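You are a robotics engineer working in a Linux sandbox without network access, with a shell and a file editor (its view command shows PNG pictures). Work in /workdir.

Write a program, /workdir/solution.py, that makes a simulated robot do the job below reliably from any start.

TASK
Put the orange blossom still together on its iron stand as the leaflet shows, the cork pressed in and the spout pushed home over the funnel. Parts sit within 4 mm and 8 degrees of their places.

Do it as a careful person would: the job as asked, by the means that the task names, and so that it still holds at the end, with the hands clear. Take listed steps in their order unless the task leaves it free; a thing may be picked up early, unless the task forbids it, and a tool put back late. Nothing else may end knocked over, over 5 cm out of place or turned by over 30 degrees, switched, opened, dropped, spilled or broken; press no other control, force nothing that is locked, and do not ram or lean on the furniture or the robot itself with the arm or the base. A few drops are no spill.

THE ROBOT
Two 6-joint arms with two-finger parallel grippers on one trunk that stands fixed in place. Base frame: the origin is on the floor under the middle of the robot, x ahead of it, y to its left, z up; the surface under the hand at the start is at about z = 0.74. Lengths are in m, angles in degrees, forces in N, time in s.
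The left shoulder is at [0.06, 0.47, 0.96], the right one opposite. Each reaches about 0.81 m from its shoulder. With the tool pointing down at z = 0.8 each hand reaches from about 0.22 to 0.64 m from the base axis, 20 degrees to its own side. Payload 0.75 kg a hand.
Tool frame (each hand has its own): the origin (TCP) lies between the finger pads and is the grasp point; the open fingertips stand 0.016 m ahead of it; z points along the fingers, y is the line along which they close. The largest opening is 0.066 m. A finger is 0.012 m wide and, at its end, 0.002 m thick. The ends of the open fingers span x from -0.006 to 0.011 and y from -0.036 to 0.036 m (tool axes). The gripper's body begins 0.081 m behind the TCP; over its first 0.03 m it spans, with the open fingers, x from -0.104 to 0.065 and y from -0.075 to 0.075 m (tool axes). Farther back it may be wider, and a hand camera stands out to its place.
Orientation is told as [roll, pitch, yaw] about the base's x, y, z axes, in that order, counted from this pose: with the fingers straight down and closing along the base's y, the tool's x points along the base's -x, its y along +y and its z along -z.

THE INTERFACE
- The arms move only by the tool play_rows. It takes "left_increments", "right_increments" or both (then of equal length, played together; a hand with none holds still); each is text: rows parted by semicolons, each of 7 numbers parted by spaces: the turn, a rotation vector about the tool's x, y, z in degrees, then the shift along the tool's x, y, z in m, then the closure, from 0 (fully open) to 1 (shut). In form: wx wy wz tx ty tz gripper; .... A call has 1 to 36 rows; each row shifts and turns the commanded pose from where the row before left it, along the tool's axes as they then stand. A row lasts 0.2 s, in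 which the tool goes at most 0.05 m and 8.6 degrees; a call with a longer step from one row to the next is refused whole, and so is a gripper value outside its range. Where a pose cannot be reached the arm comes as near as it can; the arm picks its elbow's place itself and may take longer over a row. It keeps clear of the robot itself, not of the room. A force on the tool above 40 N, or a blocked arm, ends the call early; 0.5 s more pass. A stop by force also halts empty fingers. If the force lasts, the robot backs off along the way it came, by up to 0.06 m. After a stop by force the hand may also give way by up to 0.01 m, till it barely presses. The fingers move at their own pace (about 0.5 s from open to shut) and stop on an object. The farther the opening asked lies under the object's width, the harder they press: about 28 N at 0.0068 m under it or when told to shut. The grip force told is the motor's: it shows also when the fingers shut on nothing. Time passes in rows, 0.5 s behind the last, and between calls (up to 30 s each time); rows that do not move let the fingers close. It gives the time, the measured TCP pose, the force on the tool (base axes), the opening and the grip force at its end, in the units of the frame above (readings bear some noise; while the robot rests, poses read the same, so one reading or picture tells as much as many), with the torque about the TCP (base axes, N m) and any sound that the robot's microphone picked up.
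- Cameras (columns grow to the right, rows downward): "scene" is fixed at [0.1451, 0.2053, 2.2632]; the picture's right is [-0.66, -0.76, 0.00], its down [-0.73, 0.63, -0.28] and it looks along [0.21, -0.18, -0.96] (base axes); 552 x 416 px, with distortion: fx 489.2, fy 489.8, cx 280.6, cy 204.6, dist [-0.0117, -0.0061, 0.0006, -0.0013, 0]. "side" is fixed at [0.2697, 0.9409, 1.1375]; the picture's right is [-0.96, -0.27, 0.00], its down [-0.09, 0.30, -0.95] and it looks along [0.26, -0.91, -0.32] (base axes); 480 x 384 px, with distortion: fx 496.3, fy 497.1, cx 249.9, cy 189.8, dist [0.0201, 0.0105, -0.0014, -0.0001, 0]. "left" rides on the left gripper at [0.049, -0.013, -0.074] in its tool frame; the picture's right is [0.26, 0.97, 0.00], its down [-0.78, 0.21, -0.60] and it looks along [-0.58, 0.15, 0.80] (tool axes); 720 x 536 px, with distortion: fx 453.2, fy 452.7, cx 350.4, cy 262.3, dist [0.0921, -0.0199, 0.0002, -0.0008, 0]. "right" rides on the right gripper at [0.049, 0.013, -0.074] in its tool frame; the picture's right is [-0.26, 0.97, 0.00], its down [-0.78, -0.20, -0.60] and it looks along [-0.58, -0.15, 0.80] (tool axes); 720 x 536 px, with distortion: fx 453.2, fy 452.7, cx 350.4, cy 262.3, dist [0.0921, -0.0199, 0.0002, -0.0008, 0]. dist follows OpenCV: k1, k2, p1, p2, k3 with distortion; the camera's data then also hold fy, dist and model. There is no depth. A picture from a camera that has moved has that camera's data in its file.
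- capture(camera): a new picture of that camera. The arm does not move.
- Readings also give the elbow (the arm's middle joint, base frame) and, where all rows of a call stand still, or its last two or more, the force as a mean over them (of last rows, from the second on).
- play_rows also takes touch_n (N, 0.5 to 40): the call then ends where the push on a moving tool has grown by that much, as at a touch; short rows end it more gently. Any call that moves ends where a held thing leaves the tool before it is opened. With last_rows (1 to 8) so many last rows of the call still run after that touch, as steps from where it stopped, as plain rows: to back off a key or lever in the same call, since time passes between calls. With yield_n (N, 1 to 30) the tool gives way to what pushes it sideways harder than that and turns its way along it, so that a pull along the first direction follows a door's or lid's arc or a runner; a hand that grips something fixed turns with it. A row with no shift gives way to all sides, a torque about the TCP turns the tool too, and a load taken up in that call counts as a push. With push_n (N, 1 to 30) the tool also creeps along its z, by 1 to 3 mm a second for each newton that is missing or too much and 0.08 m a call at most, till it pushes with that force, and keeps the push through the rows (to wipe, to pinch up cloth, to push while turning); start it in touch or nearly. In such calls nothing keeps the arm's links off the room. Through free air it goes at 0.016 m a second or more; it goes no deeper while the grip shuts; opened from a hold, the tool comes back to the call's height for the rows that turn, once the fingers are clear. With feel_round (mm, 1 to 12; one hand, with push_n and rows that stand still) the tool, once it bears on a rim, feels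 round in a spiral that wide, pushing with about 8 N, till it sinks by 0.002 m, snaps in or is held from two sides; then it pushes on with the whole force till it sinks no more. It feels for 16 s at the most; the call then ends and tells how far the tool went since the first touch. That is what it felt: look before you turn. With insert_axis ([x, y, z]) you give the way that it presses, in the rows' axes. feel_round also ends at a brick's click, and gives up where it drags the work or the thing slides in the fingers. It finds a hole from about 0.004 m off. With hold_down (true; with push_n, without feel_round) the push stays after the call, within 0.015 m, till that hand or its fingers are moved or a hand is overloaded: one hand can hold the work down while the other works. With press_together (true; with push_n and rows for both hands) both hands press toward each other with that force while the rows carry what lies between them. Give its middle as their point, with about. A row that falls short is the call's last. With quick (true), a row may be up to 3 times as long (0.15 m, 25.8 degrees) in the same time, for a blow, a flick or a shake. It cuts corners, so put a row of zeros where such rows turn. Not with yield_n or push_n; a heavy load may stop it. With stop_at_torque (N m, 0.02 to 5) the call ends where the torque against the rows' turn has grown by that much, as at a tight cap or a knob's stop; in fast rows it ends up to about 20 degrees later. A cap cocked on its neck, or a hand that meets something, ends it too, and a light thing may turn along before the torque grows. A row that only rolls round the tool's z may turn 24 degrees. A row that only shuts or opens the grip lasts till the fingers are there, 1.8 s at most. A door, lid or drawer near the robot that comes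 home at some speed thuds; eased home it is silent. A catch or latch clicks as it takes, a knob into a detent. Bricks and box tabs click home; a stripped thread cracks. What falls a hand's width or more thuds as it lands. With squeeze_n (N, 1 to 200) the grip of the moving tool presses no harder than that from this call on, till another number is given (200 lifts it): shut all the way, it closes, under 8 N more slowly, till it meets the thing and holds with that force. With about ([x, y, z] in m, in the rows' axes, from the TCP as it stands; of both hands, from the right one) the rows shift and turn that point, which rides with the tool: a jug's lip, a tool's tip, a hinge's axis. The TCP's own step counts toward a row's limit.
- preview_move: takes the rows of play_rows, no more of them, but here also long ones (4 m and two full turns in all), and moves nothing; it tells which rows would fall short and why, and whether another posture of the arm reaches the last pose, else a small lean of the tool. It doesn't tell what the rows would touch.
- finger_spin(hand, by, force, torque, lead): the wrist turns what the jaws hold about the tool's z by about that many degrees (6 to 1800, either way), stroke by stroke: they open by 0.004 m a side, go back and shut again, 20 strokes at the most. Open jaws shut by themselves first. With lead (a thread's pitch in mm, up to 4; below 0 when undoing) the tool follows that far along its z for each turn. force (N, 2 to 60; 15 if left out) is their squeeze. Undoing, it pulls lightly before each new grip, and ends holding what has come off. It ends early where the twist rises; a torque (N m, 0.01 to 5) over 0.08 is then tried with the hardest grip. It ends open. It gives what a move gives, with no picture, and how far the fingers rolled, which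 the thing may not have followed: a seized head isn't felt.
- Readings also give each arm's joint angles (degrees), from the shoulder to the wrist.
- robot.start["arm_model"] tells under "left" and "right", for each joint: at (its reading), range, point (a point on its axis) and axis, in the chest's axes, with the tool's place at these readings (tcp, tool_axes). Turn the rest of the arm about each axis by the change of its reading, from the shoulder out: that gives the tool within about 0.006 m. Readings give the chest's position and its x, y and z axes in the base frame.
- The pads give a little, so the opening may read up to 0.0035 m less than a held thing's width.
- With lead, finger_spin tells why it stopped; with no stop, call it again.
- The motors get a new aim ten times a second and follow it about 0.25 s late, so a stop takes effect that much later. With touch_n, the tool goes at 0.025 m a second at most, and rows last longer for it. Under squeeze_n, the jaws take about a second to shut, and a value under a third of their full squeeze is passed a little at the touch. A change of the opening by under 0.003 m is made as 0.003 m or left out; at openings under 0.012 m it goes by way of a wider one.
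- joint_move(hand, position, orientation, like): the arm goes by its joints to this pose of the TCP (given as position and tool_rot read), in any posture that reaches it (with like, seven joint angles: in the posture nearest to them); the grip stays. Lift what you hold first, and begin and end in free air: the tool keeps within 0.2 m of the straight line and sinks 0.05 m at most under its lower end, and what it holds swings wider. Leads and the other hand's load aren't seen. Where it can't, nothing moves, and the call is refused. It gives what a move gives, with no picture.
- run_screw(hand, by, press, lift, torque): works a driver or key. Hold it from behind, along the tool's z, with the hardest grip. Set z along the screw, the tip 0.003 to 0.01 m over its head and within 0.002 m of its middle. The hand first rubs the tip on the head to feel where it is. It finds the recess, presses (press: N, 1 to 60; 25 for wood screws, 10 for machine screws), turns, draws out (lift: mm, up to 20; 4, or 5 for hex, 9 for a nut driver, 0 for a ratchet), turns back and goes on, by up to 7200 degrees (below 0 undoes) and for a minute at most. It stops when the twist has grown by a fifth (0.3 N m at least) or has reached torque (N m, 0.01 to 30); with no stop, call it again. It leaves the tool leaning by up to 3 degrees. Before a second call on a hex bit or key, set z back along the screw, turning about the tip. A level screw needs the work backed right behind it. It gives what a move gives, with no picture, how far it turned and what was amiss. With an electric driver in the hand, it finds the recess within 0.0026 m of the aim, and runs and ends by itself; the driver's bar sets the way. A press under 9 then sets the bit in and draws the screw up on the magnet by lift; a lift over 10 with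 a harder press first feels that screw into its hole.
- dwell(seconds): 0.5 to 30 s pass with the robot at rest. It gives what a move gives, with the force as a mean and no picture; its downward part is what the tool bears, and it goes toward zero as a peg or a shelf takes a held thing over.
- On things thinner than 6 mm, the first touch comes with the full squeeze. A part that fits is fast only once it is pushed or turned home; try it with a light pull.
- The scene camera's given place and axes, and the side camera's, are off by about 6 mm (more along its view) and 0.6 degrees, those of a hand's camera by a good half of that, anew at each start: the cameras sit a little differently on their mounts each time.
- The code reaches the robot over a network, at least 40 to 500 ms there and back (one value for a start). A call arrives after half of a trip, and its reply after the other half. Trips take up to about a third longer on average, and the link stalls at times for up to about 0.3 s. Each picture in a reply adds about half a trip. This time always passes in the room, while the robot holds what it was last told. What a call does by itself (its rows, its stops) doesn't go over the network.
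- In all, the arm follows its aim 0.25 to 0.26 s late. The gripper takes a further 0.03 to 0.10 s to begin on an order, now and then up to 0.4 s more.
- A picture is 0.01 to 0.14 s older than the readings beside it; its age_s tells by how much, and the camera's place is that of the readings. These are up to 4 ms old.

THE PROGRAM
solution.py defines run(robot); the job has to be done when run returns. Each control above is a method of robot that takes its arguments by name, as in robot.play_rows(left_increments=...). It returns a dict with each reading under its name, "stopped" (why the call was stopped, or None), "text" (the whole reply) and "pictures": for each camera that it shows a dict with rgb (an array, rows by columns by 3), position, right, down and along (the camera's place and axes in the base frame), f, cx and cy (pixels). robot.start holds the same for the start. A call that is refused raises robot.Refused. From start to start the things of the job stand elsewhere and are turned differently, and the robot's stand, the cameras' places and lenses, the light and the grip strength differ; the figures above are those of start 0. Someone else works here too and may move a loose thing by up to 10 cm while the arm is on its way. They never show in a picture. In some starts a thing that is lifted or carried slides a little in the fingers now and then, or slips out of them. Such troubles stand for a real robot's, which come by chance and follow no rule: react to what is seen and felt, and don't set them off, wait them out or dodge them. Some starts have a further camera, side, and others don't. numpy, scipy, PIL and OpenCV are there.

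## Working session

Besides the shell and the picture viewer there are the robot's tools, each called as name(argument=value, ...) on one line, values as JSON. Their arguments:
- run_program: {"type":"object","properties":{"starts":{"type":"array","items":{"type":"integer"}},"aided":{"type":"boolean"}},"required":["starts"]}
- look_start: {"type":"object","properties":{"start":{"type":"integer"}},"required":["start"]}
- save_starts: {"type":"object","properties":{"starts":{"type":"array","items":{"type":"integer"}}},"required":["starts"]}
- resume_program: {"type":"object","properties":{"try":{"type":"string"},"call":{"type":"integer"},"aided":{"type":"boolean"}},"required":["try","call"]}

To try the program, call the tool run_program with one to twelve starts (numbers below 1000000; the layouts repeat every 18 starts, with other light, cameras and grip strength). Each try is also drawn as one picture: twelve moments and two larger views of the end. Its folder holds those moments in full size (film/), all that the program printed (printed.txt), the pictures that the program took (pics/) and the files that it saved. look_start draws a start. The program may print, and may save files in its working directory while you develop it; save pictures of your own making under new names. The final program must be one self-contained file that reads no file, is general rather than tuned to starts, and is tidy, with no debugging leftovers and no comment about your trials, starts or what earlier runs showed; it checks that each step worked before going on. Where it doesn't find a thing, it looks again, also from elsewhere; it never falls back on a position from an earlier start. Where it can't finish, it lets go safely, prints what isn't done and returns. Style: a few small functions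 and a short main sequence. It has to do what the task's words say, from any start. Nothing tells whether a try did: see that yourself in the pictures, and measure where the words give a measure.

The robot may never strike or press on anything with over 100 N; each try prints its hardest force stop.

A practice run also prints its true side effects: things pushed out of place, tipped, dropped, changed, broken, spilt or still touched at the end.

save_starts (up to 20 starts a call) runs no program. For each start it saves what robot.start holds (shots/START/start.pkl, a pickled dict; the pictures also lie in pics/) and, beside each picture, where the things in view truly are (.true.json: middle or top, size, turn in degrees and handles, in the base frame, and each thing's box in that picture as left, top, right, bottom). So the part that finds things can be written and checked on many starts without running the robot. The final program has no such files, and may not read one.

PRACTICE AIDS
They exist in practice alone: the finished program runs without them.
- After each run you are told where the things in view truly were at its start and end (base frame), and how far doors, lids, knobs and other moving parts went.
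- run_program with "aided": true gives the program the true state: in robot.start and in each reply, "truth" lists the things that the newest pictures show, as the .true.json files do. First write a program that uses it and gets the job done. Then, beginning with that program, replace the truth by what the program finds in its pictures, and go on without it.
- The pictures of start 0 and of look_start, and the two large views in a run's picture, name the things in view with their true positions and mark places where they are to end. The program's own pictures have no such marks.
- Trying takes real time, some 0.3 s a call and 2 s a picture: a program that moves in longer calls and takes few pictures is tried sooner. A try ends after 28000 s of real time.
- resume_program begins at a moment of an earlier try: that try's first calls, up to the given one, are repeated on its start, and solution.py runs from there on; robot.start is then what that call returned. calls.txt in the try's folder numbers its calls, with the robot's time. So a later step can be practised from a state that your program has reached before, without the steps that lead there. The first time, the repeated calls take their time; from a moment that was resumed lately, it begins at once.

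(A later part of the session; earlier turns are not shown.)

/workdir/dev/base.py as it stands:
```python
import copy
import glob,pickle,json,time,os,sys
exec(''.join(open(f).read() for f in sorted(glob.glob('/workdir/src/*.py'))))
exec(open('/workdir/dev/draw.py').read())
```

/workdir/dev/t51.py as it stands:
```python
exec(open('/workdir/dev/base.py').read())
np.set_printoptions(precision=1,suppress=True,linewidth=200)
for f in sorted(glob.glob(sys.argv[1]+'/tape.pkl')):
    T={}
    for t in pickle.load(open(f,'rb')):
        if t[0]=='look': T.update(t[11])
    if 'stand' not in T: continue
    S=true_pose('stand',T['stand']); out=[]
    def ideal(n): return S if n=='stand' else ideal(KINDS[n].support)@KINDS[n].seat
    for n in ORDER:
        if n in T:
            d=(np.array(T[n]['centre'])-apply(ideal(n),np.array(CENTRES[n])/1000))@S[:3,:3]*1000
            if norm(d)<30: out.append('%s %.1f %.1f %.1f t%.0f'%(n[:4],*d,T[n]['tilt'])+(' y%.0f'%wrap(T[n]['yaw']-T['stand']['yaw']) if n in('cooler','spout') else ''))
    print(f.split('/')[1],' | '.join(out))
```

run_program(starts=[48,49,50,51,52,53,54,55,57,58,59,60], aided=true)

```text
start 48: the program ran to its end; ended at 1743 s after 714 calls; force stops 0; side effects: none; picture: runs/025_start48/film.png
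truly, at the start (base frame, m): iron stand middle [0.573, -0.157, 0.748], turned -84.0 degrees; copper boiler middle [0.408, 0.314, 0.79], turned -83.0 degrees; blossom pan middle [0.635, 0.324, 0.776], turned -89.0 degrees; sieve disc middle [0.375, 0.136, 0.755], turned -145.0 degrees; cork ring middle [0.585, 0.109, 0.745], turned -26.0 degrees; copper cooler middle [0.639, -0.529, 0.792], turned 59.0 degrees; copper lid middle [0.396, -0.58, 0.765], turned 173.0 degrees; blossom water bottle middle [0.45, -0.289, 0.792], turned 179.0 degrees; tin funnel middle [0.36, -0.203, 0.756], turned -93.0 degrees; spout pipe middle [0.325, -0.045, 0.748], turned -82.0 degrees; cork stopper middle [0.45, -0.008, 0.753], turned 85.0 degrees; funnel block middle [0.41, -0.198, 0.751], turned -85.0 degrees; stopper block middle [0.335, -0.3, 0.749], turned -90.0 degrees
truly, at the end (base frame, m): iron stand middle [0.507, 0.024, 0.748], turned 62.0 degrees; copper boiler middle [0.479, -0.029, 0.795], turned 100.0 degrees; blossom pan middle [0.48, -0.029, 0.869], turned -90.0 degrees; sieve disc middle [0.482, -0.029, 0.864], turned -34.0 degrees; cork ring middle [0.481, -0.029, 0.907], turned -32.0 degrees; copper cooler middle [0.483, -0.027, 0.947], turned 62.0 degrees; copper lid middle [0.48, -0.031, 1.018], turned 94.0 degrees; blossom water bottle middle [0.549, 0.103, 0.797], turned 125.0 degrees; tin funnel middle [0.549, 0.102, 0.854], turned 172.0 degrees; spout pipe middle [0.533, 0.07, 0.916], turned 62.0 degrees; cork stopper middle [0.441, -0.107, 0.978], turned 129.0 degrees; stopper block middle [0.335, -0.3, 0.749], turned -90.0 degrees
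714 calls 0 troubles

start 49: the program ran to its end; ended at 1411 s after 647 calls; force stops 0; side effects: none; picture: runs/025_start49/film.png
truly, at the start (base frame, m): iron stand middle [0.563, 0.093, 0.748], turned 76.0 degrees; copper boiler middle [0.434, 0.58, 0.79], turned -154.0 degrees; blossom pan middle [0.664, 0.519, 0.776], turned -138.0 degrees; sieve disc middle [0.382, 0.354, 0.755], turned -55.0 degrees; cork ring middle [0.591, 0.322, 0.745], turned -1.0 degrees; copper cooler middle [0.629, -0.338, 0.792], turned 118.0 degrees; copper lid middle [0.382, -0.372, 0.765], turned -135.0 degrees; blossom water bottle middle [0.397, -0.18, 0.792], turned -127.0 degrees; tin funnel middle [0.412, -0.044, 0.763], turned 87.0 degrees; spout pipe middle [0.344, 0.095, 0.748], turned -112.0 degrees; cork stopper middle [0.525, -0.081, 0.753], turned 137.0 degrees; funnel block middle [0.345, -0.015, 0.751], turned -90.0 degrees; stopper block middle [0.335, -0.1, 0.749], turned -90.0 degrees
truly, at the end (base frame, m): iron stand middle [0.503, 0.006, 0.748], turned 60.0 degrees; copper boiler middle [0.474, -0.046, 0.795], turned 37.0 degrees; blossom pan middle [0.475, -0.046, 0.869], turned -168.0 degrees; sieve disc middle [0.475, -0.047, 0.864], turned 157.0 degrees; cork ring middle [0.476, -0.047, 0.907], turned 35.0 degrees; copper cooler middle [0.477, -0.044, 0.947], turned 60.0 degrees; copper lid middle [0.474, -0.047, 1.018], turned 155.0 degrees; blossom water bottle middle [0.549, 0.083, 0.797], turned -135.0 degrees; tin funnel middle [0.549, 0.083, 0.854], turned 100.0 degrees; spout pipe middle [0.53, 0.051, 0.916], turned 60.0 degrees; cork stopper middle [0.432, -0.122, 0.978], turned 157.0 degrees
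647 calls 0 troubles

start 50: the program ran to its end; ended at 1833 s after 775 calls; force stops 0; side effects: none; picture: runs/025_start50/film.png
truly, at the start (base frame, m): iron stand middle [0.621, -0.122, 0.748], turned -64.0 degrees; copper boiler middle [0.417, 0.349, 0.79], turned -71.0 degrees; blossom pan middle [0.693, 0.372, 0.776], turned 104.0 degrees; sieve disc middle [0.439, 0.16, 0.755], turned 88.0 degrees; cork ring middle [0.597, 0.166, 0.745], turned 88.0 degrees; copper cooler middle [0.609, -0.438, 0.792], turned -86.0 degrees; copper lid middle [0.42, -0.534, 0.765], turned 38.0 degrees; blossom water bottle middle [0.472, -0.349, 0.792], turned -110.0 degrees; tin funnel middle [0.461, -0.107, 0.767], turned -81.0 degrees; spout pipe middle [0.381, -0.078, 0.748], turned -110.0 degrees; cork stopper middle [0.45, 0.053, 0.753], turned -16.0 degrees; stopper block middle [0.385, -0.25, 0.749], turned -90.0 degrees; funnel block middle [0.461, -0.107, 0.751], turned -81.0 degrees
truly, at the end (base frame, m): iron stand middle [0.494, 0.068, 0.748], turned 75.0 degrees; copper boiler middle [0.478, 0.01, 0.795], turned 9.0 degrees; blossom pan middle [0.479, 0.01, 0.869], turned 54.0 degrees; sieve disc middle [0.478, 0.012, 0.864], turned 32.0 degrees; cork ring middle [0.48, 0.009, 0.907], turned 91.0 degrees; copper cooler middle [0.481, 0.013, 0.947], turned 76.0 degrees; copper lid middle [0.48, 0.008, 1.018], turned -24.0 degrees; blossom water bottle middle [0.518, 0.155, 0.797], turned 136.0 degrees; tin funnel middle [0.517, 0.155, 0.854], turned 162.0 degrees; spout pipe middle [0.507, 0.118, 0.916], turned 76.0 degrees; cork stopper middle [0.46, -0.075, 0.978], turned 117.0 degrees; stopper block middle [0.385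, -0.25, 0.749], turned -90.0 degrees
775 calls 1 troubles

start 51: the program ran to its end; ended at 1311 s after 604 calls; force stops 0; side effects: none; picture: runs/025_start51/film.png
truly, at the start (base frame, m): iron stand middle [0.566, -0.059, 0.748], turned 93.0 degrees; copper boiler middle [0.426, 0.372, 0.79], turned -153.0 degrees; blossom pan middle [0.638, 0.349, 0.776], turned -100.0 degrees; sieve disc middle [0.339, 0.141, 0.755], turned 166.0 degrees; cork ring middle [0.562, 0.172, 0.745], turned -91.0 degrees; copper cooler middle [0.674, -0.412, 0.792], turned -3.0 degrees; copper lid middle [0.436, -0.466, 0.765], turned -50.0 degrees; blossom water bottle middle [0.341, -0.318, 0.792], turned -79.0 degrees; tin funnel middle [0.49, -0.281, 0.763], turned 72.0 degrees; spout pipe middle [0.346, -0.006, 0.748], turned -73.0 degrees; cork stopper middle [0.278, -0.218, 0.753], turned -100.0 degrees; stopper block middle [0.335, -0.2, 0.749], turned -90.0 degrees; funnel block middle [0.345, -0.115, 0.751], turned -90.0 degrees
truly, at the end (base frame, m): iron stand middle [0.505, 0.015, 0.748], turned 76.0 degrees; copper boiler middle [0.493, -0.044, 0.795], turned 120.0 degrees; blossom pan middle [0.494, -0.044, 0.869], turned -83.0 degrees; sieve disc middle [0.494, -0.042, 0.864], turned 123.0 degrees; cork ring middle [0.495, -0.043, 0.907], turned 77.0 degrees; copper cooler middle [0.496, -0.04, 0.947], turned 78.0 degrees; copper lid middle [0.495, -0.043, 1.018], turned -97.0 degrees; blossom water bottle middle [0.526, 0.103, 0.797], turned -138.0 degrees; tin funnel middle [0.527, 0.103, 0.854], turned 107.0 degrees; spout pipe middle [0.52, 0.066, 0.916], turned 78.0 degrees; cork stopper middle [0.477, -0.128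, 0.978], turned -3.0 degrees; stopper block middle [0.335, -0.2, 0.749], turned -90.0 degrees
604 calls 6 troubles

start 52: the program ran to its end; ended at 1813 s after 736 calls; force stops 1, the hardest at 40 N; side effects: none; picture: runs/025_start52/film.png
truly, at the start (base frame, m): iron stand middle [0.537, -0.093, 0.748], turned -12.0 degrees; copper boiler middle [0.401, 0.286, 0.79], turned -92.0 degrees; blossom pan middle [0.623, 0.33, 0.776], turned -34.0 degrees; sieve disc middle [0.375, 0.113, 0.755], turned 83.0 degrees; cork ring middle [0.586, 0.126, 0.745], turned -90.0 degrees; copper cooler middle [0.607, -0.505, 0.792], turned -74.0 degrees; copper lid middle [0.395, -0.515, 0.765], turned -17.0 degrees; blossom water bottle middle [0.514, -0.311, 0.792], turned -87.0 degrees; tin funnel middle [0.44, -0.248, 0.763], turned 86.0 degrees; spout pipe middle [0.324, -0.092, 0.748], turned -58.0 degrees; cork stopper middle [0.362, -0.382, 0.753], turned 158.0 degrees; stopper block middle [0.335, -0.3, 0.749], turned -90.0 degrees; funnel block middle [0.345, -0.215, 0.751], turned -90.0 degrees
truly, at the end (base frame, m): iron stand middle [0.51, 0.026, 0.748], turned 64.0 degrees; copper boiler middle [0.484, -0.027, 0.795], turned 86.0 degrees; blossom pan middle [0.485, -0.027, 0.869], turned -36.0 degrees; sieve disc middle [0.484, -0.027, 0.864], turned 47.0 degrees; cork ring middle [0.485, -0.028, 0.907], turned -125.0 degrees; copper cooler middle [0.486, -0.025, 0.947], turned 62.0 degrees; copper lid middle [0.484, -0.029, 1.018], turned -96.0 degrees; blossom water bottle middle [0.549, 0.106, 0.797], turned -140.0 degrees; tin funnel middle [0.55, 0.106, 0.854], turned 48.0 degrees; spout pipe middle [0.536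, 0.072, 0.916], turned 62.0 degrees; cork stopper middle [0.445, -0.105, 0.978], turned -178.0 degrees; stopper block middle [0.335, -0.3, 0.749], turned -90.0 degrees; funnel block middle [0.345, -0.215, 0.751], turned -90.0 degrees
736 calls 1 troubles

start 53: the program ran to its end; ended at 2007 s after 813 calls; force stops 0; side effects: none; picture: runs/025_start53/film.png
truly, at the start (base frame, m): iron stand middle [0.504, -0.019, 0.748], turned -93.0 degrees; copper boiler middle [0.44, 0.438, 0.79], turned 18.0 degrees; blossom pan middle [0.686, 0.383, 0.776], turned 161.0 degrees; sieve disc middle [0.323, 0.169, 0.755], turned 120.0 degrees; cork ring middle [0.489, 0.241, 0.745], turned 178.0 degrees; copper cooler middle [0.623, -0.396, 0.792], turned 169.0 degrees; copper lid middle [0.407, -0.457, 0.765], turned -75.0 degrees; blossom water bottle middle [0.498, -0.262, 0.792], turned 95.0 degrees; tin funnel middle [0.654, -0.138, 0.763], turned -144.0 degrees; spout pipe middle [0.329, -0.027, 0.748], turned -82.0 degrees; cork stopper middle [0.344, -0.318, 0.753], turned 179.0 degrees; funnel block middle [0.345, -0.115, 0.751], turned -90.0 degrees; stopper block middle [0.335, -0.2, 0.749], turned -90.0 degrees
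truly, at the end (base frame, m): iron stand middle [0.494, 0.026, 0.748], turned 72.0 degrees; copper boiler middle [0.476, -0.033, 0.795], turned -150.0 degrees; blossom pan middle [0.477, -0.034, 0.869], turned 125.0 degrees; sieve disc middle [0.476, -0.033, 0.864], turned -39.0 degrees; cork ring middle [0.478, -0.034, 0.907], turned 8.0 degrees; copper cooler middle [0.478, -0.031, 0.947], turned 72.0 degrees; copper lid middle [0.476, -0.034, 1.018], turned -125.0 degrees; blossom water bottle middle [0.521, 0.111, 0.797], turned 137.0 degrees; tin funnel middle [0.522, 0.112, 0.854], turned -171.0 degrees; spout pipe middle [0.511, 0.073, 0.916], turned 72.0 degrees; cork stopper middle [0.45, -0.116, 0.978], turned 60.0 degrees; stopper block middle [0.335, -0.2, 0.749], turned -90.0 degrees
813 calls 0 troubles

start 54: the program ran to its end; ended at 1653 s after 772 calls; force stops 0; side effects: none; picture: runs/025_start54/film.png
truly, at the start (base frame, m): iron stand middle [0.606, -0.096, 0.748], turned -112.0 degrees; copper boiler middle [0.44, 0.423, 0.79], turned -140.0 degrees; blossom pan middle [0.648, 0.439, 0.776], turned 84.0 degrees; sieve disc middle [0.421, 0.169, 0.755], turned -87.0 degrees; cork ring middle [0.598, 0.165, 0.745], turned -86.0 degrees; copper cooler middle [0.663, -0.433, 0.792], turned -52.0 degrees; copper lid middle [0.447, -0.598, 0.765], turned -80.0 degrees; blossom water bottle middle [0.437, -0.405, 0.792], turned -40.0 degrees; tin funnel middle [0.433, 0.028, 0.763], turned -2.0 degrees; spout pipe middle [0.424, -0.06, 0.748], turned -104.0 degrees; cork stopper middle [0.483, -0.261, 0.753], turned 39.0 degrees; funnel block middle [0.395, -0.165, 0.751], turned -90.0 degrees; stopper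 block middle [0.385, -0.25, 0.749], turned -90.0 degrees
truly, at the end (base frame, m): iron stand middle [0.479, 0.034, 0.748], turned 85.0 degrees; copper boiler middle [0.476, -0.026, 0.795], turned 41.0 degrees; blossom pan middle [0.476, -0.027, 0.869], turned 63.0 degrees; sieve disc middle [0.475, -0.028, 0.864], turned 132.0 degrees; cork ring middle [0.476, -0.028, 0.907], turned -104.0 degrees; copper cooler middle [0.477, -0.025, 0.947], turned 84.0 degrees; copper lid middle [0.475, -0.029, 1.018], turned -134.0 degrees; blossom water bottle middle [0.487, 0.124, 0.797], turned -95.0 degrees; tin funnel middle [0.487, 0.125, 0.854], turned 23.0 degrees; spout pipe middle [0.487, 0.083, 0.916], turned 83.0 degrees; cork stopper middle [0.467, -0.115, 0.978], turned 100.0 degrees; stopper block middle [0.385, -0.25, 0.749], turned -90.0 degrees
772 calls 1 troubles

start 55: the program ran to its end; ended at 1610 s after 714 calls; force stops 0; side effects: none; picture: runs/025_start55/film.png
truly, at the start (base frame, m): iron stand middle [0.626, -0.074, 0.748], turned -92.0 degrees; copper boiler middle [0.403, 0.346, 0.79], turned 84.0 degrees; blossom pan middle [0.613, 0.393, 0.776], turned -7.0 degrees; sieve disc middle [0.43, 0.079, 0.755], turned -174.0 degrees; cork ring middle [0.596, 0.162, 0.745], turned -97.0 degrees; copper cooler middle [0.789, -0.435, 0.792], turned 14.0 degrees; copper lid middle [0.496, -0.557, 0.765], turned -56.0 degrees; blossom water bottle middle [0.474, -0.261, 0.792], turned 117.0 degrees; tin funnel middle [0.464, -0.386, 0.763], turned -139.0 degrees; spout pipe middle [0.487, -0.07, 0.748], turned -112.0 degrees; cork stopper middle [0.589, -0.257, 0.753], turned 144.0 degrees; stopper block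 middle [0.385, -0.25, 0.749], turned -90.0 degrees; funnel block middle [0.395, -0.165, 0.751], turned -90.0 degrees
truly, at the end (base frame, m): iron stand middle [0.475, 0.017, 0.748], turned 87.0 degrees; copper boiler middle [0.472, -0.044, 0.795], turned 152.0 degrees; blossom pan middle [0.473, -0.044, 0.869], turned -22.0 degrees; sieve disc middle [0.474, -0.044, 0.864], turned 86.0 degrees; cork ring middle [0.473, -0.045, 0.907], turned -16.0 degrees; copper cooler middle [0.473, -0.042, 0.947], turned 88.0 degrees; copper lid middle [0.472, -0.045, 1.018], turned -125.0 degrees; blossom water bottle middle [0.48, 0.106, 0.797], turned 72.0 degrees; tin funnel middle [0.48, 0.105, 0.854], turned 121.0 degrees; spout pipe middle [0.477, 0.067, 0.916], turned 88.0 degrees; cork stopper middle [0.47, -0.132, 0.978], turned 14.0 degrees; stopper block middle [0.385, -0.25, 0.749], turned -90.0 degrees
714 calls 2 troubles

start 57: the program ran to its end; ended at 1614 s after 695 calls; force stops 0; side effects: none; picture: runs/025_start57/film.png
truly, at the start (base frame, m): iron stand middle [0.604, -0.084, 0.748], turned 166.0 degrees; copper boiler middle [0.424, 0.365, 0.79], turned 65.0 degrees; blossom pan middle [0.646, 0.415, 0.776], turned -11.0 degrees; sieve disc middle [0.4, 0.158, 0.755], turned 38.0 degrees; cork ring middle [0.654, 0.207, 0.745], turned 1.0 degrees; copper cooler middle [0.769, -0.412, 0.792], turned -13.0 degrees; copper lid middle [0.534, -0.505, 0.765], turned -149.0 degrees; blossom water bottle middle [0.372, -0.349, 0.792], turned -74.0 degrees; tin funnel middle [0.585, -0.287, 0.763], turned -25.0 degrees; spout pipe middle [0.394, -0.064, 0.748], turned -95.0 degrees; cork stopper middle [0.524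, -0.372, 0.753], turned -9.0 degrees; stopper block middle [0.385, -0.25, 0.749], turned -90.0 degrees; funnel block middle [0.395, -0.165, 0.751], turned -90.0 degrees
truly, at the end (base frame, m): iron stand middle [0.487, 0.03, 0.748], turned 81.0 degrees; copper boiler middle [0.478, -0.031, 0.795], turned -124.0 degrees; blossom pan middle [0.477, -0.031, 0.869], turned -28.0 degrees; sieve disc middle [0.476, -0.03, 0.864], turned -110.0 degrees; cork ring middle [0.477, -0.031, 0.907], turned -16.0 degrees; copper cooler middle [0.477, -0.028, 0.947], turned 80.0 degrees; copper lid middle [0.476, -0.032, 1.018], turned 167.0 degrees; blossom water bottle middle [0.503, 0.118, 0.797], turned -144.0 degrees; tin funnel middle [0.504, 0.117, 0.854], turned -80.0 degrees; spout pipe middle [0.496, 0.079, 0.916], turned 80.0 degrees; cork stopper middle [0.461, -0.117, 0.978], turned 147.0 degrees; stopper block middle [0.385, -0.25, 0.749], turned -90.0 degrees
695 calls 2 troubles

start 58: the program ran to its end; ended at 1602 s after 714 calls; force stops 0; side effects: none; picture: runs/025_start58/film.png
truly, at the start (base frame, m): iron stand middle [0.593, -0.072, 0.748], turned 33.0 degrees; copper boiler middle [0.488, 0.358, 0.79], turned -159.0 degrees; blossom pan middle [0.724, 0.336, 0.776], turned 94.0 degrees; sieve disc middle [0.368, 0.129, 0.755], turned -1.0 degrees; cork ring middle [0.56, 0.155, 0.745], turned -78.0 degrees; copper cooler middle [0.642, -0.359, 0.792], turned -98.0 degrees; copper lid middle [0.432, -0.537, 0.765], turned 136.0 degrees; blossom water bottle middle [0.5, -0.359, 0.792], turned -139.0 degrees; tin funnel middle [0.493, -0.256, 0.763], turned 115.0 degrees; spout pipe middle [0.408, -0.045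, 0.748], turned -86.0 degrees; cork stopper middle [0.436, -0.382, 0.753], turned 44.0 degrees; stopper block middle [0.385, -0.25, 0.749], turned -90.0 degrees; funnel block middle [0.395, -0.165, 0.751], turned -90.0 degrees
truly, at the end (base frame, m): iron stand middle [0.492, 0.027, 0.748], turned 71.0 degrees; copper boiler middle [0.472, -0.03, 0.795], turned -85.0 degrees; blossom pan middle [0.472, -0.031, 0.869], turned 13.0 degrees; sieve disc middle [0.472, -0.029, 0.864], turned -10.0 degrees; cork ring middle [0.473, -0.03, 0.907], turned -67.0 degrees; copper cooler middle [0.473, -0.027, 0.947], turned 69.0 degrees; copper lid middle [0.473, -0.03, 1.018], turned 75.0 degrees; blossom water bottle middle [0.522, 0.111, 0.797], turned -129.0 degrees; tin funnel middle [0.523, 0.112, 0.854], turned 43.0 degrees; spout pipe middle [0.512, 0.075, 0.916], turned 69.0 degrees; cork stopper middle [0.441, -0.111, 0.978], turned -3.0 degrees; stopper block middle [0.385, -0.25, 0.749], turned -90.0 degrees
714 calls 2 troubles

start 59: the program ran to its end; ended at 1988 s after 806 calls; force stops 0; side effects: none; picture: runs/025_start59/film.png
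truly, at the start (base frame, m): iron stand middle [0.513, -0.057, 0.748], turned -56.0 degrees; copper boiler middle [0.449, 0.47, 0.79], turned -102.0 degrees; blossom pan middle [0.66, 0.447, 0.776], turned -170.0 degrees; sieve disc middle [0.374, 0.286, 0.755], turned -114.0 degrees; cork ring middle [0.573, 0.218, 0.745], turned -84.0 degrees; copper cooler middle [0.631, -0.309, 0.792], turned -4.0 degrees; copper lid middle [0.369, -0.422, 0.765], turned 74.0 degrees; blossom water bottle middle [0.418, -0.25, 0.792], turned -10.0 degrees; tin funnel middle [0.298, -0.058, 0.756], turned -57.0 degrees; spout pipe middle [0.306, 0.094, 0.748], turned -94.0 degrees; cork stopper middle [0.293, -0.32, 0.753], turned -123.0 degrees; stopper block middle [0.335, -0.15, 0.749], turned -90.0 degrees; funnel block middle [0.345, -0.065, 0.751], turned -90.0 degrees
truly, at the end (base frame, m): iron stand middle [0.515, 0.017, 0.748], turned 59.0 degrees; copper boiler middle [0.483, -0.034, 0.795], turned 85.0 degrees; blossom pan middle [0.483, -0.033, 0.869], turned 173.0 degrees; sieve disc middle [0.484, -0.034, 0.864], turned 93.0 degrees; cork ring middle [0.483, -0.033, 0.907], turned -7.0 degrees; copper cooler middle [0.485, -0.029, 0.947], turned 57.0 degrees; copper lid middle [0.484, -0.033, 1.018], turned 4.0 degrees; blossom water bottle middle [0.562, 0.095, 0.797], turned 15.0 degrees; tin funnel middle [0.562, 0.095, 0.854], turned 61.0 degrees; spout pipe middle [0.543, 0.063, 0.916], turned 57.0 degrees; cork stopper middle [0.437, -0.105, 0.978], turned -146.0 degrees
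806 calls 9 troubles

start 60: the program ran to its end; ended at 1132 s after 499 calls; force stops 0; side effects: none; picture: runs/025_start60/film.png
truly, at the start (base frame, m): iron stand middle [0.589, -0.024, 0.748], turned 40.0 degrees; copper boiler middle [0.455, 0.467, 0.79], turned -5.0 degrees; blossom pan middle [0.725, 0.537, 0.776], turned -16.0 degrees; sieve disc middle [0.414, 0.211, 0.755], turned 88.0 degrees; cork ring middle [0.605, 0.258, 0.745], turned -92.0 degrees; copper cooler middle [0.623, -0.3, 0.792], turned 89.0 degrees; copper lid middle [0.438, -0.413, 0.765], turned -86.0 degrees; blossom water bottle middle [0.472, -0.233, 0.792], turned 160.0 degrees; tin funnel middle [0.367, -0.233, 0.763], turned 95.0 degrees; spout pipe middle [0.399, 0.077, 0.748], turned -98.0 degrees; cork stopper middle [0.339, -0.007, 0.753], turned -170.0 degrees; stopper block middle [0.385, -0.15, 0.749], turned -90.0 degrees; funnel block middle [0.395, -0.065, 0.751], turned -90.0 degrees
truly, at the end (base frame, m): iron stand middle [0.509, 0.026, 0.748], turned 84.0 degrees; copper boiler middle [0.504, -0.034, 0.795], turned -117.0 degrees; blossom pan middle [0.506, -0.034, 0.869], turned -70.0 degrees; sieve disc middle [0.505, -0.034, 0.864], turned -47.0 degrees; cork ring middle [0.507, -0.032, 0.907], turned -45.0 degrees; copper cooler middle [0.507, -0.028, 0.947], turned 84.0 degrees; copper lid middle [0.506, -0.033, 1.018], turned -160.0 degrees; blossom water bottle middle [0.693, -0.049, 0.792], turned 92.0 degrees; tin funnel middle [0.367, -0.233, 0.763], turned 95.0 degrees; spout pipe middle [0.399, 0.077, 0.748], turned -98.0 degrees; cork stopper middle [0.498, -0.118, 0.978], turned 26.0 degrees
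499 calls 12 troubles Giving up: no hand can carry the bottle. Not done: seating the bottle, seating the funnel, seating the spout, the last c
```

```bash
cd /workdir; cat /tmp/f0.txt /tmp/f1.txt | cut -c1-200; python3 dev/t51.py 'runs/025_*'; for d in runs/025_*; do echo "== $d"; grep -E "Trying|STOP|BUG|SOUND|Giving" $d/log.txt | cut -c1-150; done
```

```text
0 calls 375 rows 3321 132s []
1 calls 420 rows 3827 188s []
2 calls 342 rows 3400 136s []
3 calls 340 rows 3254 169s []
4 calls 369 rows 3430 579s []
5 calls 330 rows 3051 411s []
^^^^^^^^^^^^^^^^
  File "<string>", line 115, in persist
  File "<string>", line 2145, in persist
  File "/workdir/dev/t37.py", line 20, in print
    if len(Dev.troubles)>3: raise SystemError
                            ^^^^^^^^^^^^^^^^^
SystemError

6 calls 195 rows 1513 803s ['Trying again: no hand can carry the sieve.', 'Trying again: no hand can carry the sieve.', 'Trying again: no hand can carry the sieve.', 'Trying again: no hand can carry t
7 calls 307 rows 2980 491s []
8 calls 311 rows 2880 194s []
12 calls 383 rows 3726 306s []
13 calls 281 rows 2898 163s []
14 calls 428 rows 3861 334s []
15 calls 292 rows 2904 761s []
16 calls 329 rows 3172 545s []
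17 calls 384 rows 3516 595s []
9 calls 366 rows 3389 331s []
10 calls 297 rows 2822 195s []
11 calls 299 rows 2879 150s []
025_start48 boil 0.1 -0.2 0.5 t0 | pan 0.5 -1.0 0.0 t0 | siev 1.5 -2.8 0.0 t0 | ring 1.0 -1.9 0.5 t0 | cool -1.3 -2.8 -0.1 t0 y0 | cork -0.5 -3.2 0.1 t0 | lid -1.2 -2.0 0.4 t0 | bott -0.5 0.0 0.5 t0 | funn -1.4 -0.5 0.5 t0 | spou -0.2 -1.4 -0.5 t2 y0
025_start49 boil 0.5 -0.9 0.5 t0 | pan 1.0 -1.8 0.0 t0 | siev 0.1 -2.3 0.0 t0 | ring 0.6 -3.1 0.5 t0 | cool -1.3 -2.5 -0.1 t0 y0 | cork -0.2 -2.5 0.1 t0 | lid -0.4 -1.4 0.4 t0 | bott -0.3 -1.3 0.5 t0 | funn -0.3 -1.3 0.5 t0 | spou -0.5 -0.9 -0.5 t2 y0
025_start50 boil -0.2 0.4 0.5 t0 | pan 0.1 -0.5 0.0 t0 | siev 1.8 1.0 0.0 t0 | ring -0.6 -1.7 0.5 t0 | cool -1.5 -1.7 -0.1 t0 y1 | cork -0.7 -4.2 0.1 t0 | lid -1.6 -2.0 0.4 t0 | bott 0.2 -0.7 0.5 t0 | funn -0.0 0.3 0.5 t0 | spou -1.3 0.4 -0.5 t2 y1
025_start51 boil -0.2 -2.6 0.5 t0 | pan 0.1 -3.6 0.0 t0 | siev 2.0 -3.1 0.0 t0 | ring 1.3 -4.3 0.5 t0 | cool -0.5 -4.6 -0.1 t0 y2 | cork 0.7 -7.4 0.1 t0 | lid 1.3 -4.3 0.4 t0 | bott 0.5 0.9 0.5 t0 | funn 0.7 -0.1 0.5 t0 | spou 0.1 -2.2 -0.5 t2 y2
025_start52 boil 1.0 0.1 0.5 t0 | pan 1.4 -0.8 0.0 t0 | siev 1.0 0.1 0.0 t0 | ring 0.5 -1.2 0.5 t0 | cool -1.4 -0.8 -0.1 t0 y-2 | cork -0.0 1.0 0.1 t0 | lid -0.8 -0.7 0.4 t0 | bott -1.0 0.0 0.5 t0 | funn -0.6 -0.9 0.5 t0 | spou -0.3 -3.2 -0.5 t2 y-2
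025_start53 boil -1.7 -1.1 0.5 t0 | pan -2.3 -2.4 0.0 t0 | siev -1.7 -1.1 0.0 t0 | ring -2.0 -3.3 0.5 t0 | cool -4.2 -2.4 -0.1 t0 y0 | cork -2.4 -2.0 0.1 t0 | lid -2.6 -1.4 0.4 t0 | bott -0.8 0.6 0.5 t0 | funn 0.4 -0.1 0.5 t0 | spou -3.0 -1.6 -0.5 t2 y0
025_start54 boil -0.0 -2.2 0.5 t0 | pan -1.0 -2.3 0.0 t0 | siev -2.1 -1.4 0.0 t0 | ring -2.0 -2.4 0.5 t0 | cool -3.9 -3.1 -0.1 t0 y-1 | cork -3.3 -1.0 0.1 t0 | lid -3.1 -1.5 0.4 t0 | bott 0.4 -0.1 0.5 t0 | funn 1.4 -0.0 0.5 t0 | spou -3.5 -3.7 -0.5 t7 y-2
025_start55 boil -1.1 -0.2 0.5 t0 | pan -1.0 -1.2 0.0 t0 | siev -1.0 -2.2 0.0 t0 | ring -2.0 -1.2 0.5 t0 | cool -4.0 -1.1 -0.1 t0 y1 | cork -2.9 -2.8 0.1 t0 | lid -2.1 -0.2 0.4 t0 | bott -0.9 -0.3 0.5 t0 | funn -1.9 -0.4 0.5 t0 | spou -3.0 0.6 -0.5 t2 y1
025_start57 boil -1.7 -0.7 0.5 t0 | pan -1.8 0.3 0.0 t0 | siev -1.0 1.5 0.0 t0 | ring -1.8 0.3 0.5 t0 | cool -3.9 0.8 -0.1 t0 y-1 | cork -3.1 2.7 0.1 t0 | lid -3.0 1.2 0.4 t0 | bott -0.6 -2.0 0.5 t0 | funn -1.4 -3.2 0.5 t0 | spou -3.2 -1.2 -0.5 t4 y-1
025_start58 boil -0.4 0.4 0.5 t0 | pan -1.4 0.0 0.0 t0 | siev 0.5 0.7 0.0 t0 | ring -0.1 -0.6 0.5 t0 | cool -2.2 0.4 -0.1 t0 y-2 | cork -0.9 3.3 0.1 t0 | lid -0.1 -0.6 0.4 t0 | bott -0.8 -1.0 0.5 t0 | funn 0.5 -1.6 0.5 t0 | spou -1.1 -3.3 -0.5 t4 y-2
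025_start59 boil -0.2 1.2 0.5 t0 | pan 0.7 1.7 0.0 t0 | siev 0.3 0.3 0.0 t0 | ring 0.7 1.7 0.5 t0 | cool 0.1 2.0 -0.1 t0 y-2 | cork 1.5 4.0 0.1 t0 | lid 1.2 0.8 0.4 t0 | bott 1.1 -0.1 0.5 t0 | funn 1.1 -0.1 0.5 t0 | spou 0.9 -0.3 -0.5 t4 y-2
025_start60 boil -0.2 -1.3 0.5 t0 | pan 0.0 -3.3 0.0 t0 | siev -0.1 -2.3 0.0 t0 | ring 2.1 -4.1 0.5 t0 | cool 1.1 -3.7 -0.1 t0 y0 | cork 1.8 -4.1 0.1 t0 | lid 1.0 -3.2 0.4 t0
== runs/025_start48
541 1304 SOUND heard snap
== runs/025_start49
436  970 SOUND heard snap
== runs/025_start50
302  760 STOP stopped in row 4 (left hand): the held thing left the tool; the commanded pose is now the measured one
303  761 Trying again: the arm stopped (stopped in row 4 (left hand): the held thing left the tool; the commanded pose is now the measured one).
612 1457 SOUND heard snap
== runs/025_start51
 43  120 Trying again: the stand isn't where it was.
132  369 STOP stopped in row 6 (left hand): the held thing left the tool; the commanded pose is now the measured one
133  370 Trying again: the arm stopped (stopped in row 6 (left hand): the held thing left the tool; the commanded pose is now the measured one).
192  492 Trying again: the pan has left the fingers.
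254  611 STOP stopped in row 6 (left hand): the held thing left the tool; the commanded pose is now the measured one
255  612 Trying again: the arm stopped (stopped in row 6 (left hand): the held thing left the tool; the commanded pose is now the measured one).
316  717 STOP stopped in row 1 (left hand): the held thing left the tool; the commanded pose is now the measured one
317  718 Trying again: the arm stopped (stopped in row 1 (left hand): the held thing left the tool; the commanded pose is now the measured one).
375  833 Trying again: the cork isn't where it was.
435  953 SOUND heard snap
== runs/025_start52
 41  148 STOP stopped in row 1 (left hand): the force on the tool passed its limit at 40 N (the readings are from after the stop); the commanded pose 
 42  149 Trying again: the arm stopped (stopped in row 1 (left hand): the force on the tool passed its limit at 40 N (the readings are from after the 
566 1344 SOUND heard snap
== runs/025_start53
639 1581 SOUND heard snap
== runs/025_start54
 23  104 Trying again: the funnel isn't where it was.
524 1099 SOUND heard snap
== runs/025_start55
 24  113 Trying again: the sieve isn't where it was.
351  861 Trying again: the arm stopped (right hand out of reach, approached as far as the arm can).
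547 1220 SOUND heard snap
== runs/025_start57
 65  191 Trying again: the stand isn't where it was.
199  555 Trying again: a pose is out of the left arm's reach.
519 1240 SOUND heard snap
== runs/025_start58
285  695 STOP stopped in row 5 (right hand): the held thing left the tool; the commanded pose is now the measured one
286  696 Trying again: the arm stopped (stopped in row 5 (right hand): the held thing left the tool; the commanded pose is now the measured one).
348  818 SOUND heard thud
348  818 STOP stopped in row 17 (left hand): the held thing left the tool; the commanded pose is now the measured one
349  819 Trying again: the arm stopped (stopped in row 17 (left hand): the held thing left the tool; the commanded pose is now the measured one).
521 1161 SOUND heard snap
== runs/025_start59
150  370 Trying again: the bottle isn't where it was.
394  945 Trying again: the right arm has no free way.
409  992 STOP stopped in row 7 (right hand): the arm was blocked (forearm on something outside); the commanded pose is now the measured one
410  993 Trying again: the arm stopped (stopped in row 7 (right hand): the arm was blocked (forearm on something outside); the commanded pose is now t
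413  998 STOP stopped in row 6 (right hand): the arm was blocked (forearm on something outside); the commanded pose is now the measured one
414  999 Trying again: the arm stopped (stopped in row 6 (right hand): the arm was blocked (forearm on something outside); the commanded pose is now t
417 1004 STOP stopped in row 7 (right hand): the arm was blocked (forearm on something outside); the commanded pose is now the measured one
418 1005 Trying again: the arm stopped (stopped in row 7 (right hand): the arm was blocked (forearm on something outside); the commanded pose is now t
478 1123 Trying again: the cork doesn't go into its seat.
497 1221 STOP stopped in row 12 (right hand): the arm was blocked (forearm on something outside); the commanded pose is now the measured one
498 1222 Trying again: the arm stopped (stopped in row 12 (right hand): the arm was blocked (forearm on something outside); the commanded pose is now 
501 1227 STOP stopped in row 7 (right hand): the arm was blocked (forearm on something outside); the commanded pose is now the measured one
502 1228 Trying again: the arm stopped (stopped in row 7 (right hand): the arm was blocked (forearm on something outside); the commanded pose is now t
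505 1233 STOP stopped in row 5 (right hand): the arm was blocked (forearm on something outside); the commanded pose is now the measured one
506 1234 Trying again: the arm stopped (stopped in row 5 (right hand): the arm was blocked (forearm on something outside); the commanded pose is now t
624 1494 SOUND heard snap
== runs/025_start60
 66  196 Trying again: the bottle isn't where it was.
430  967 SOUND heard snap
478 1054 Trying again: no hand can carry the bottle.
480 1060 Trying again: no hand can carry the bottle.
482 1066 Trying again: no hand can carry the bottle.
484 1072 Trying again: no hand can carry the bottle.
486 1081 Trying again: no hand can carry the bottle.
488 1087 Trying again: no hand can carry the bottle.
491 1094 Trying again: no hand can carry the bottle.
493 1100 Trying again: no hand can carry the bottle.
495 1108 Trying again: no hand can carry the bottle.
498 1122 Trying again: no hand can carry the bottle.
498 1122 Giving up: no hand can carry the bottle. Not done: seating the bottle, seating the funnel, seating the spout, the last check.
```

```bash
cd /workdir; cat dev/t51.py; cat dev/lg.sh; cat dev/mo.py; ls runs/025_start48 | grep -v -E "^(o|r)[0-9]|snap"; cat start0/pics/000_scene.true.json 2>/dev/null | head -50
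```

```text
exec(open('/workdir/dev/base.py').read())
np.set_printoptions(precision=1,suppress=True,linewidth=200)
for f in sorted(glob.glob(sys.argv[1]+'/tape.pkl')):
    T={}
    for t in pickle.load(open(f,'rb')):
        if t[0]=='look': T.update(t[11])
    if 'stand' not in T: continue
    S=true_pose('stand',T['stand']); out=[]
    def ideal(n): return S if n=='stand' else ideal(KINDS[n].support)@KINDS[n].seat
    for n in ORDER:
        if n in T:
            d=(np.array(T[n]['centre'])-apply(ideal(n),np.array(CENTRES[n])/1000))@S[:3,:3]*1000
            if norm(d)<30: out.append('%s %.1f %.1f %.1f t%.0f'%(n[:4],*d,T[n]['tilt'])+(' y%.0f'%wrap(T[n]['yaw']-T['stand']['yaw']) if n in('cooler','spout') else ''))
    print(f.split('/')[1],' | '.join(out))
#!/bin/bash
# lg.sh run from to [width] [grep -v pattern] : log lines between two call numbers
awk -v a=$2 -v b=$3 '$1+0>=a && $1+0<=b && $1 ~ /^[0-9]+$/' runs/$1/log.txt | grep -vE "=====|Trying again: the arm st${5:+|$5}" | sed -E 's/\[ +/[/g; s/ +/ /g; s/ f 0\.[0-9]+//g; s/^ ?([0-9]+) [0-9]+/\1/; s/; the commanded.*//' | cut -c1-${4:-230}
import sys,cv2,os,numpy as np
run,sc=sys.argv[1],float(sys.argv[2])
fs=['/workdir/runs/%s/%s'%(run,('r%04d.png'%int(c[1:]) if c[0]=='r' else 'o%04d.jpg'%int(c))) for c in sys.argv[3:]]
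print('missing',[f[-9:] for f in fs if not os.path.exists(f)])
ims=[cv2.resize(cv2.imread(f),None,fx=sc,fy=sc,interpolation=cv2.INTER_AREA) for f in fs if os.path.exists(f)]
cols=min(len(ims),2 if sc>0.7 else 3 if sc>0.5 else 4)
ims+=[0*ims[0]]*(-len(ims)%cols)
cv2.imwrite('/workdir/v/m.png',np.vstack([np.hstack(ims[i:i+cols]) for i in range(0,len(ims),cols)]))
calls.txt
film
film.png
log.txt
pics
printed.txt
solution.py
tape.pkl
```

View /workdir/runs/025_start51/film.png

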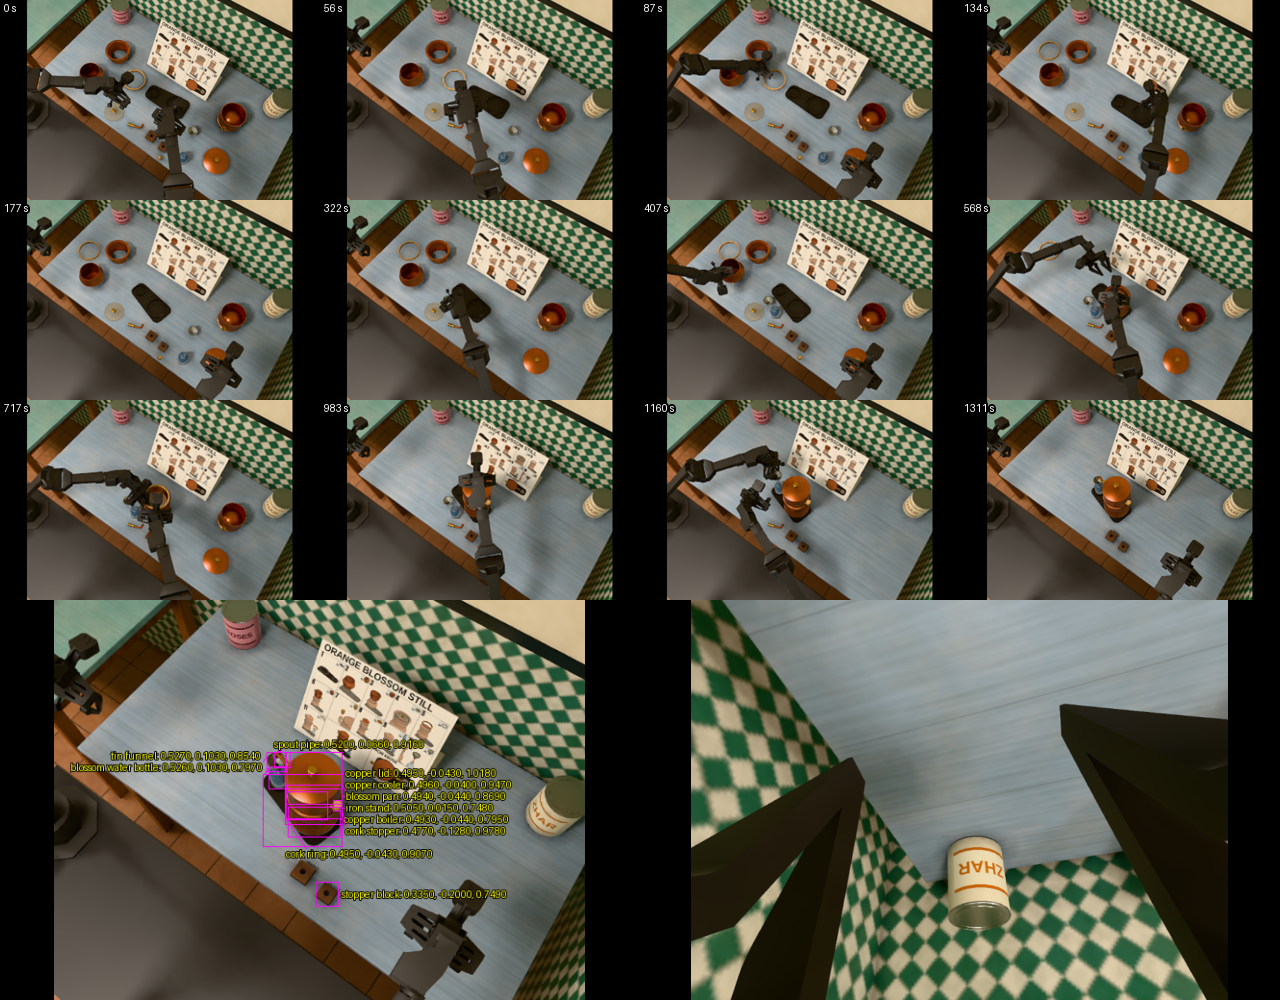

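```bash
cd /workdir; ls -la runs/025_start51/film; cat dev/draw.py | head -30
```

```text
total 3448
drwxr-xr-x 2 agent agent   4096 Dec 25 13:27 .
drwxr-xr-x 4 agent agent  20480 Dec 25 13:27 ..
-rw-r--r-- 1 agent agent 306106 Jan  1  1970 00_0s.png
-rw-r--r-- 1 agent agent 289709 Jan  1  1970 01_56s.png
-rw-r--r-- 1 agent agent 289883 Jan  1  1970 02_87s.png
-rw-r--r-- 1 agent agent 288378 Jan  1  1970 03_134s.png
-rw-r--r-- 1 agent agent 291374 Jan  1  1970 04_177s.png
-rw-r--r-- 1 agent agent 287967 Jan  1  1970 05_322s.png
-rw-r--r-- 1 agent agent 289485 Jan  1  1970 06_407s.png
-rw-r--r-- 1 agent agent 287371 Jan  1  1970 07_568s.png
-rw-r--r-- 1 agent agent 283100 Jan  1  1970 08_717s.png
-rw-r--r-- 1 agent agent 279085 Jan  1  1970 09_983s.png
-rw-r--r-- 1 agent agent 286442 Jan  1  1970 10_1160s.png
-rw-r--r-- 1 agent agent 302116 Jan  1  1970 11_1311s.png
TRUE_NAMES={'iron stand':'stand','copper boiler':'boiler','blossom pan':'pan','sieve disc':'sieve','cork ring':'ring','copper cooler':'cooler','copper lid':'lid','blossom water bottle':'bottle','tin funnel':'funnel','spout pipe':'spout','cork stopper':'cork','stopper block':'cork block','funnel block':'funnel block'}
CENTRES={'stand':(0,0,8.4),'boiler':(0,0,50),'pan':(0,0,36.5),'sieve':(0,0,15.5),'ring':(0,0,5),'cooler':(5,0,52.5),'lid':(0,0,25),'bottle':(0,0,52),'funnel':(0,0,23),'spout':(43,0,-10),'cork':(0,0,13.5),'cork block':(0,0,9),'funnel block':(0,0,11)}
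def true_pose(name,t):
    c=np.array(t['centre']); Y=turn(2,t['yaw'])
    R=Y@turn(0,90) if name=='spout' else turn(0,180) if name=='cork' else turn(2,180)@turn(1,62) if t['tilt']>30 else Y
    return pose(c)@R@inv(mm(*CENTRES[name]))
def overlay(view,things,others,scale=1,rot=True):
    im=np.clip(255*(view.rgb/255)**0.75,0,255).astype(np.uint8)[:,:,::-1].copy()
    if scale!=1: im=cv2.resize(im,None,fx=scale,fy=scale,interpolation=cv2.INTER_CUBIC)
    for t in things:
        try: e=Edges(view,t,others,6/scale)
        except Exception: continue
        if not e.length: continue
        tr=e.pulls(*e.search(3),1.2)[1]
        for p,g in zip(e.pixels()[0],tr):
            cv2.circle(im,tuple(np.round(((p+.5)*scale-.5)*16).astype(int)),14,(0,255,0) if g>0.4 else (255,0,255),-1,cv2.LINE_AA,4)
    return im[::-1,::-1].copy() if rot else im
def label(im,t,row=0):
    cv2.putText(im,t,(3,14+15*row),0,0.45,(0,0,0),3); cv2.putText(im,t,(3,14+15*row),0,0.45,(0,255,255),1); return im
def sheet(fn,ims,cols):
    H=max(i.shape[0] for i in ims); W=max(i.shape[1] for i in ims)
    ims=[cv2.copyMakeBorder(i,0,H-i.shape[0],0,W-i.shape[1],0) for i in ims]
    while len(ims)%cols: ims.append(np.zeros_like(ims[0]))
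    cv2.imwrite(fn,np.vstack([np.hstack(ims[r:r+cols]) for r in range(0,len(ims),cols)]))
```

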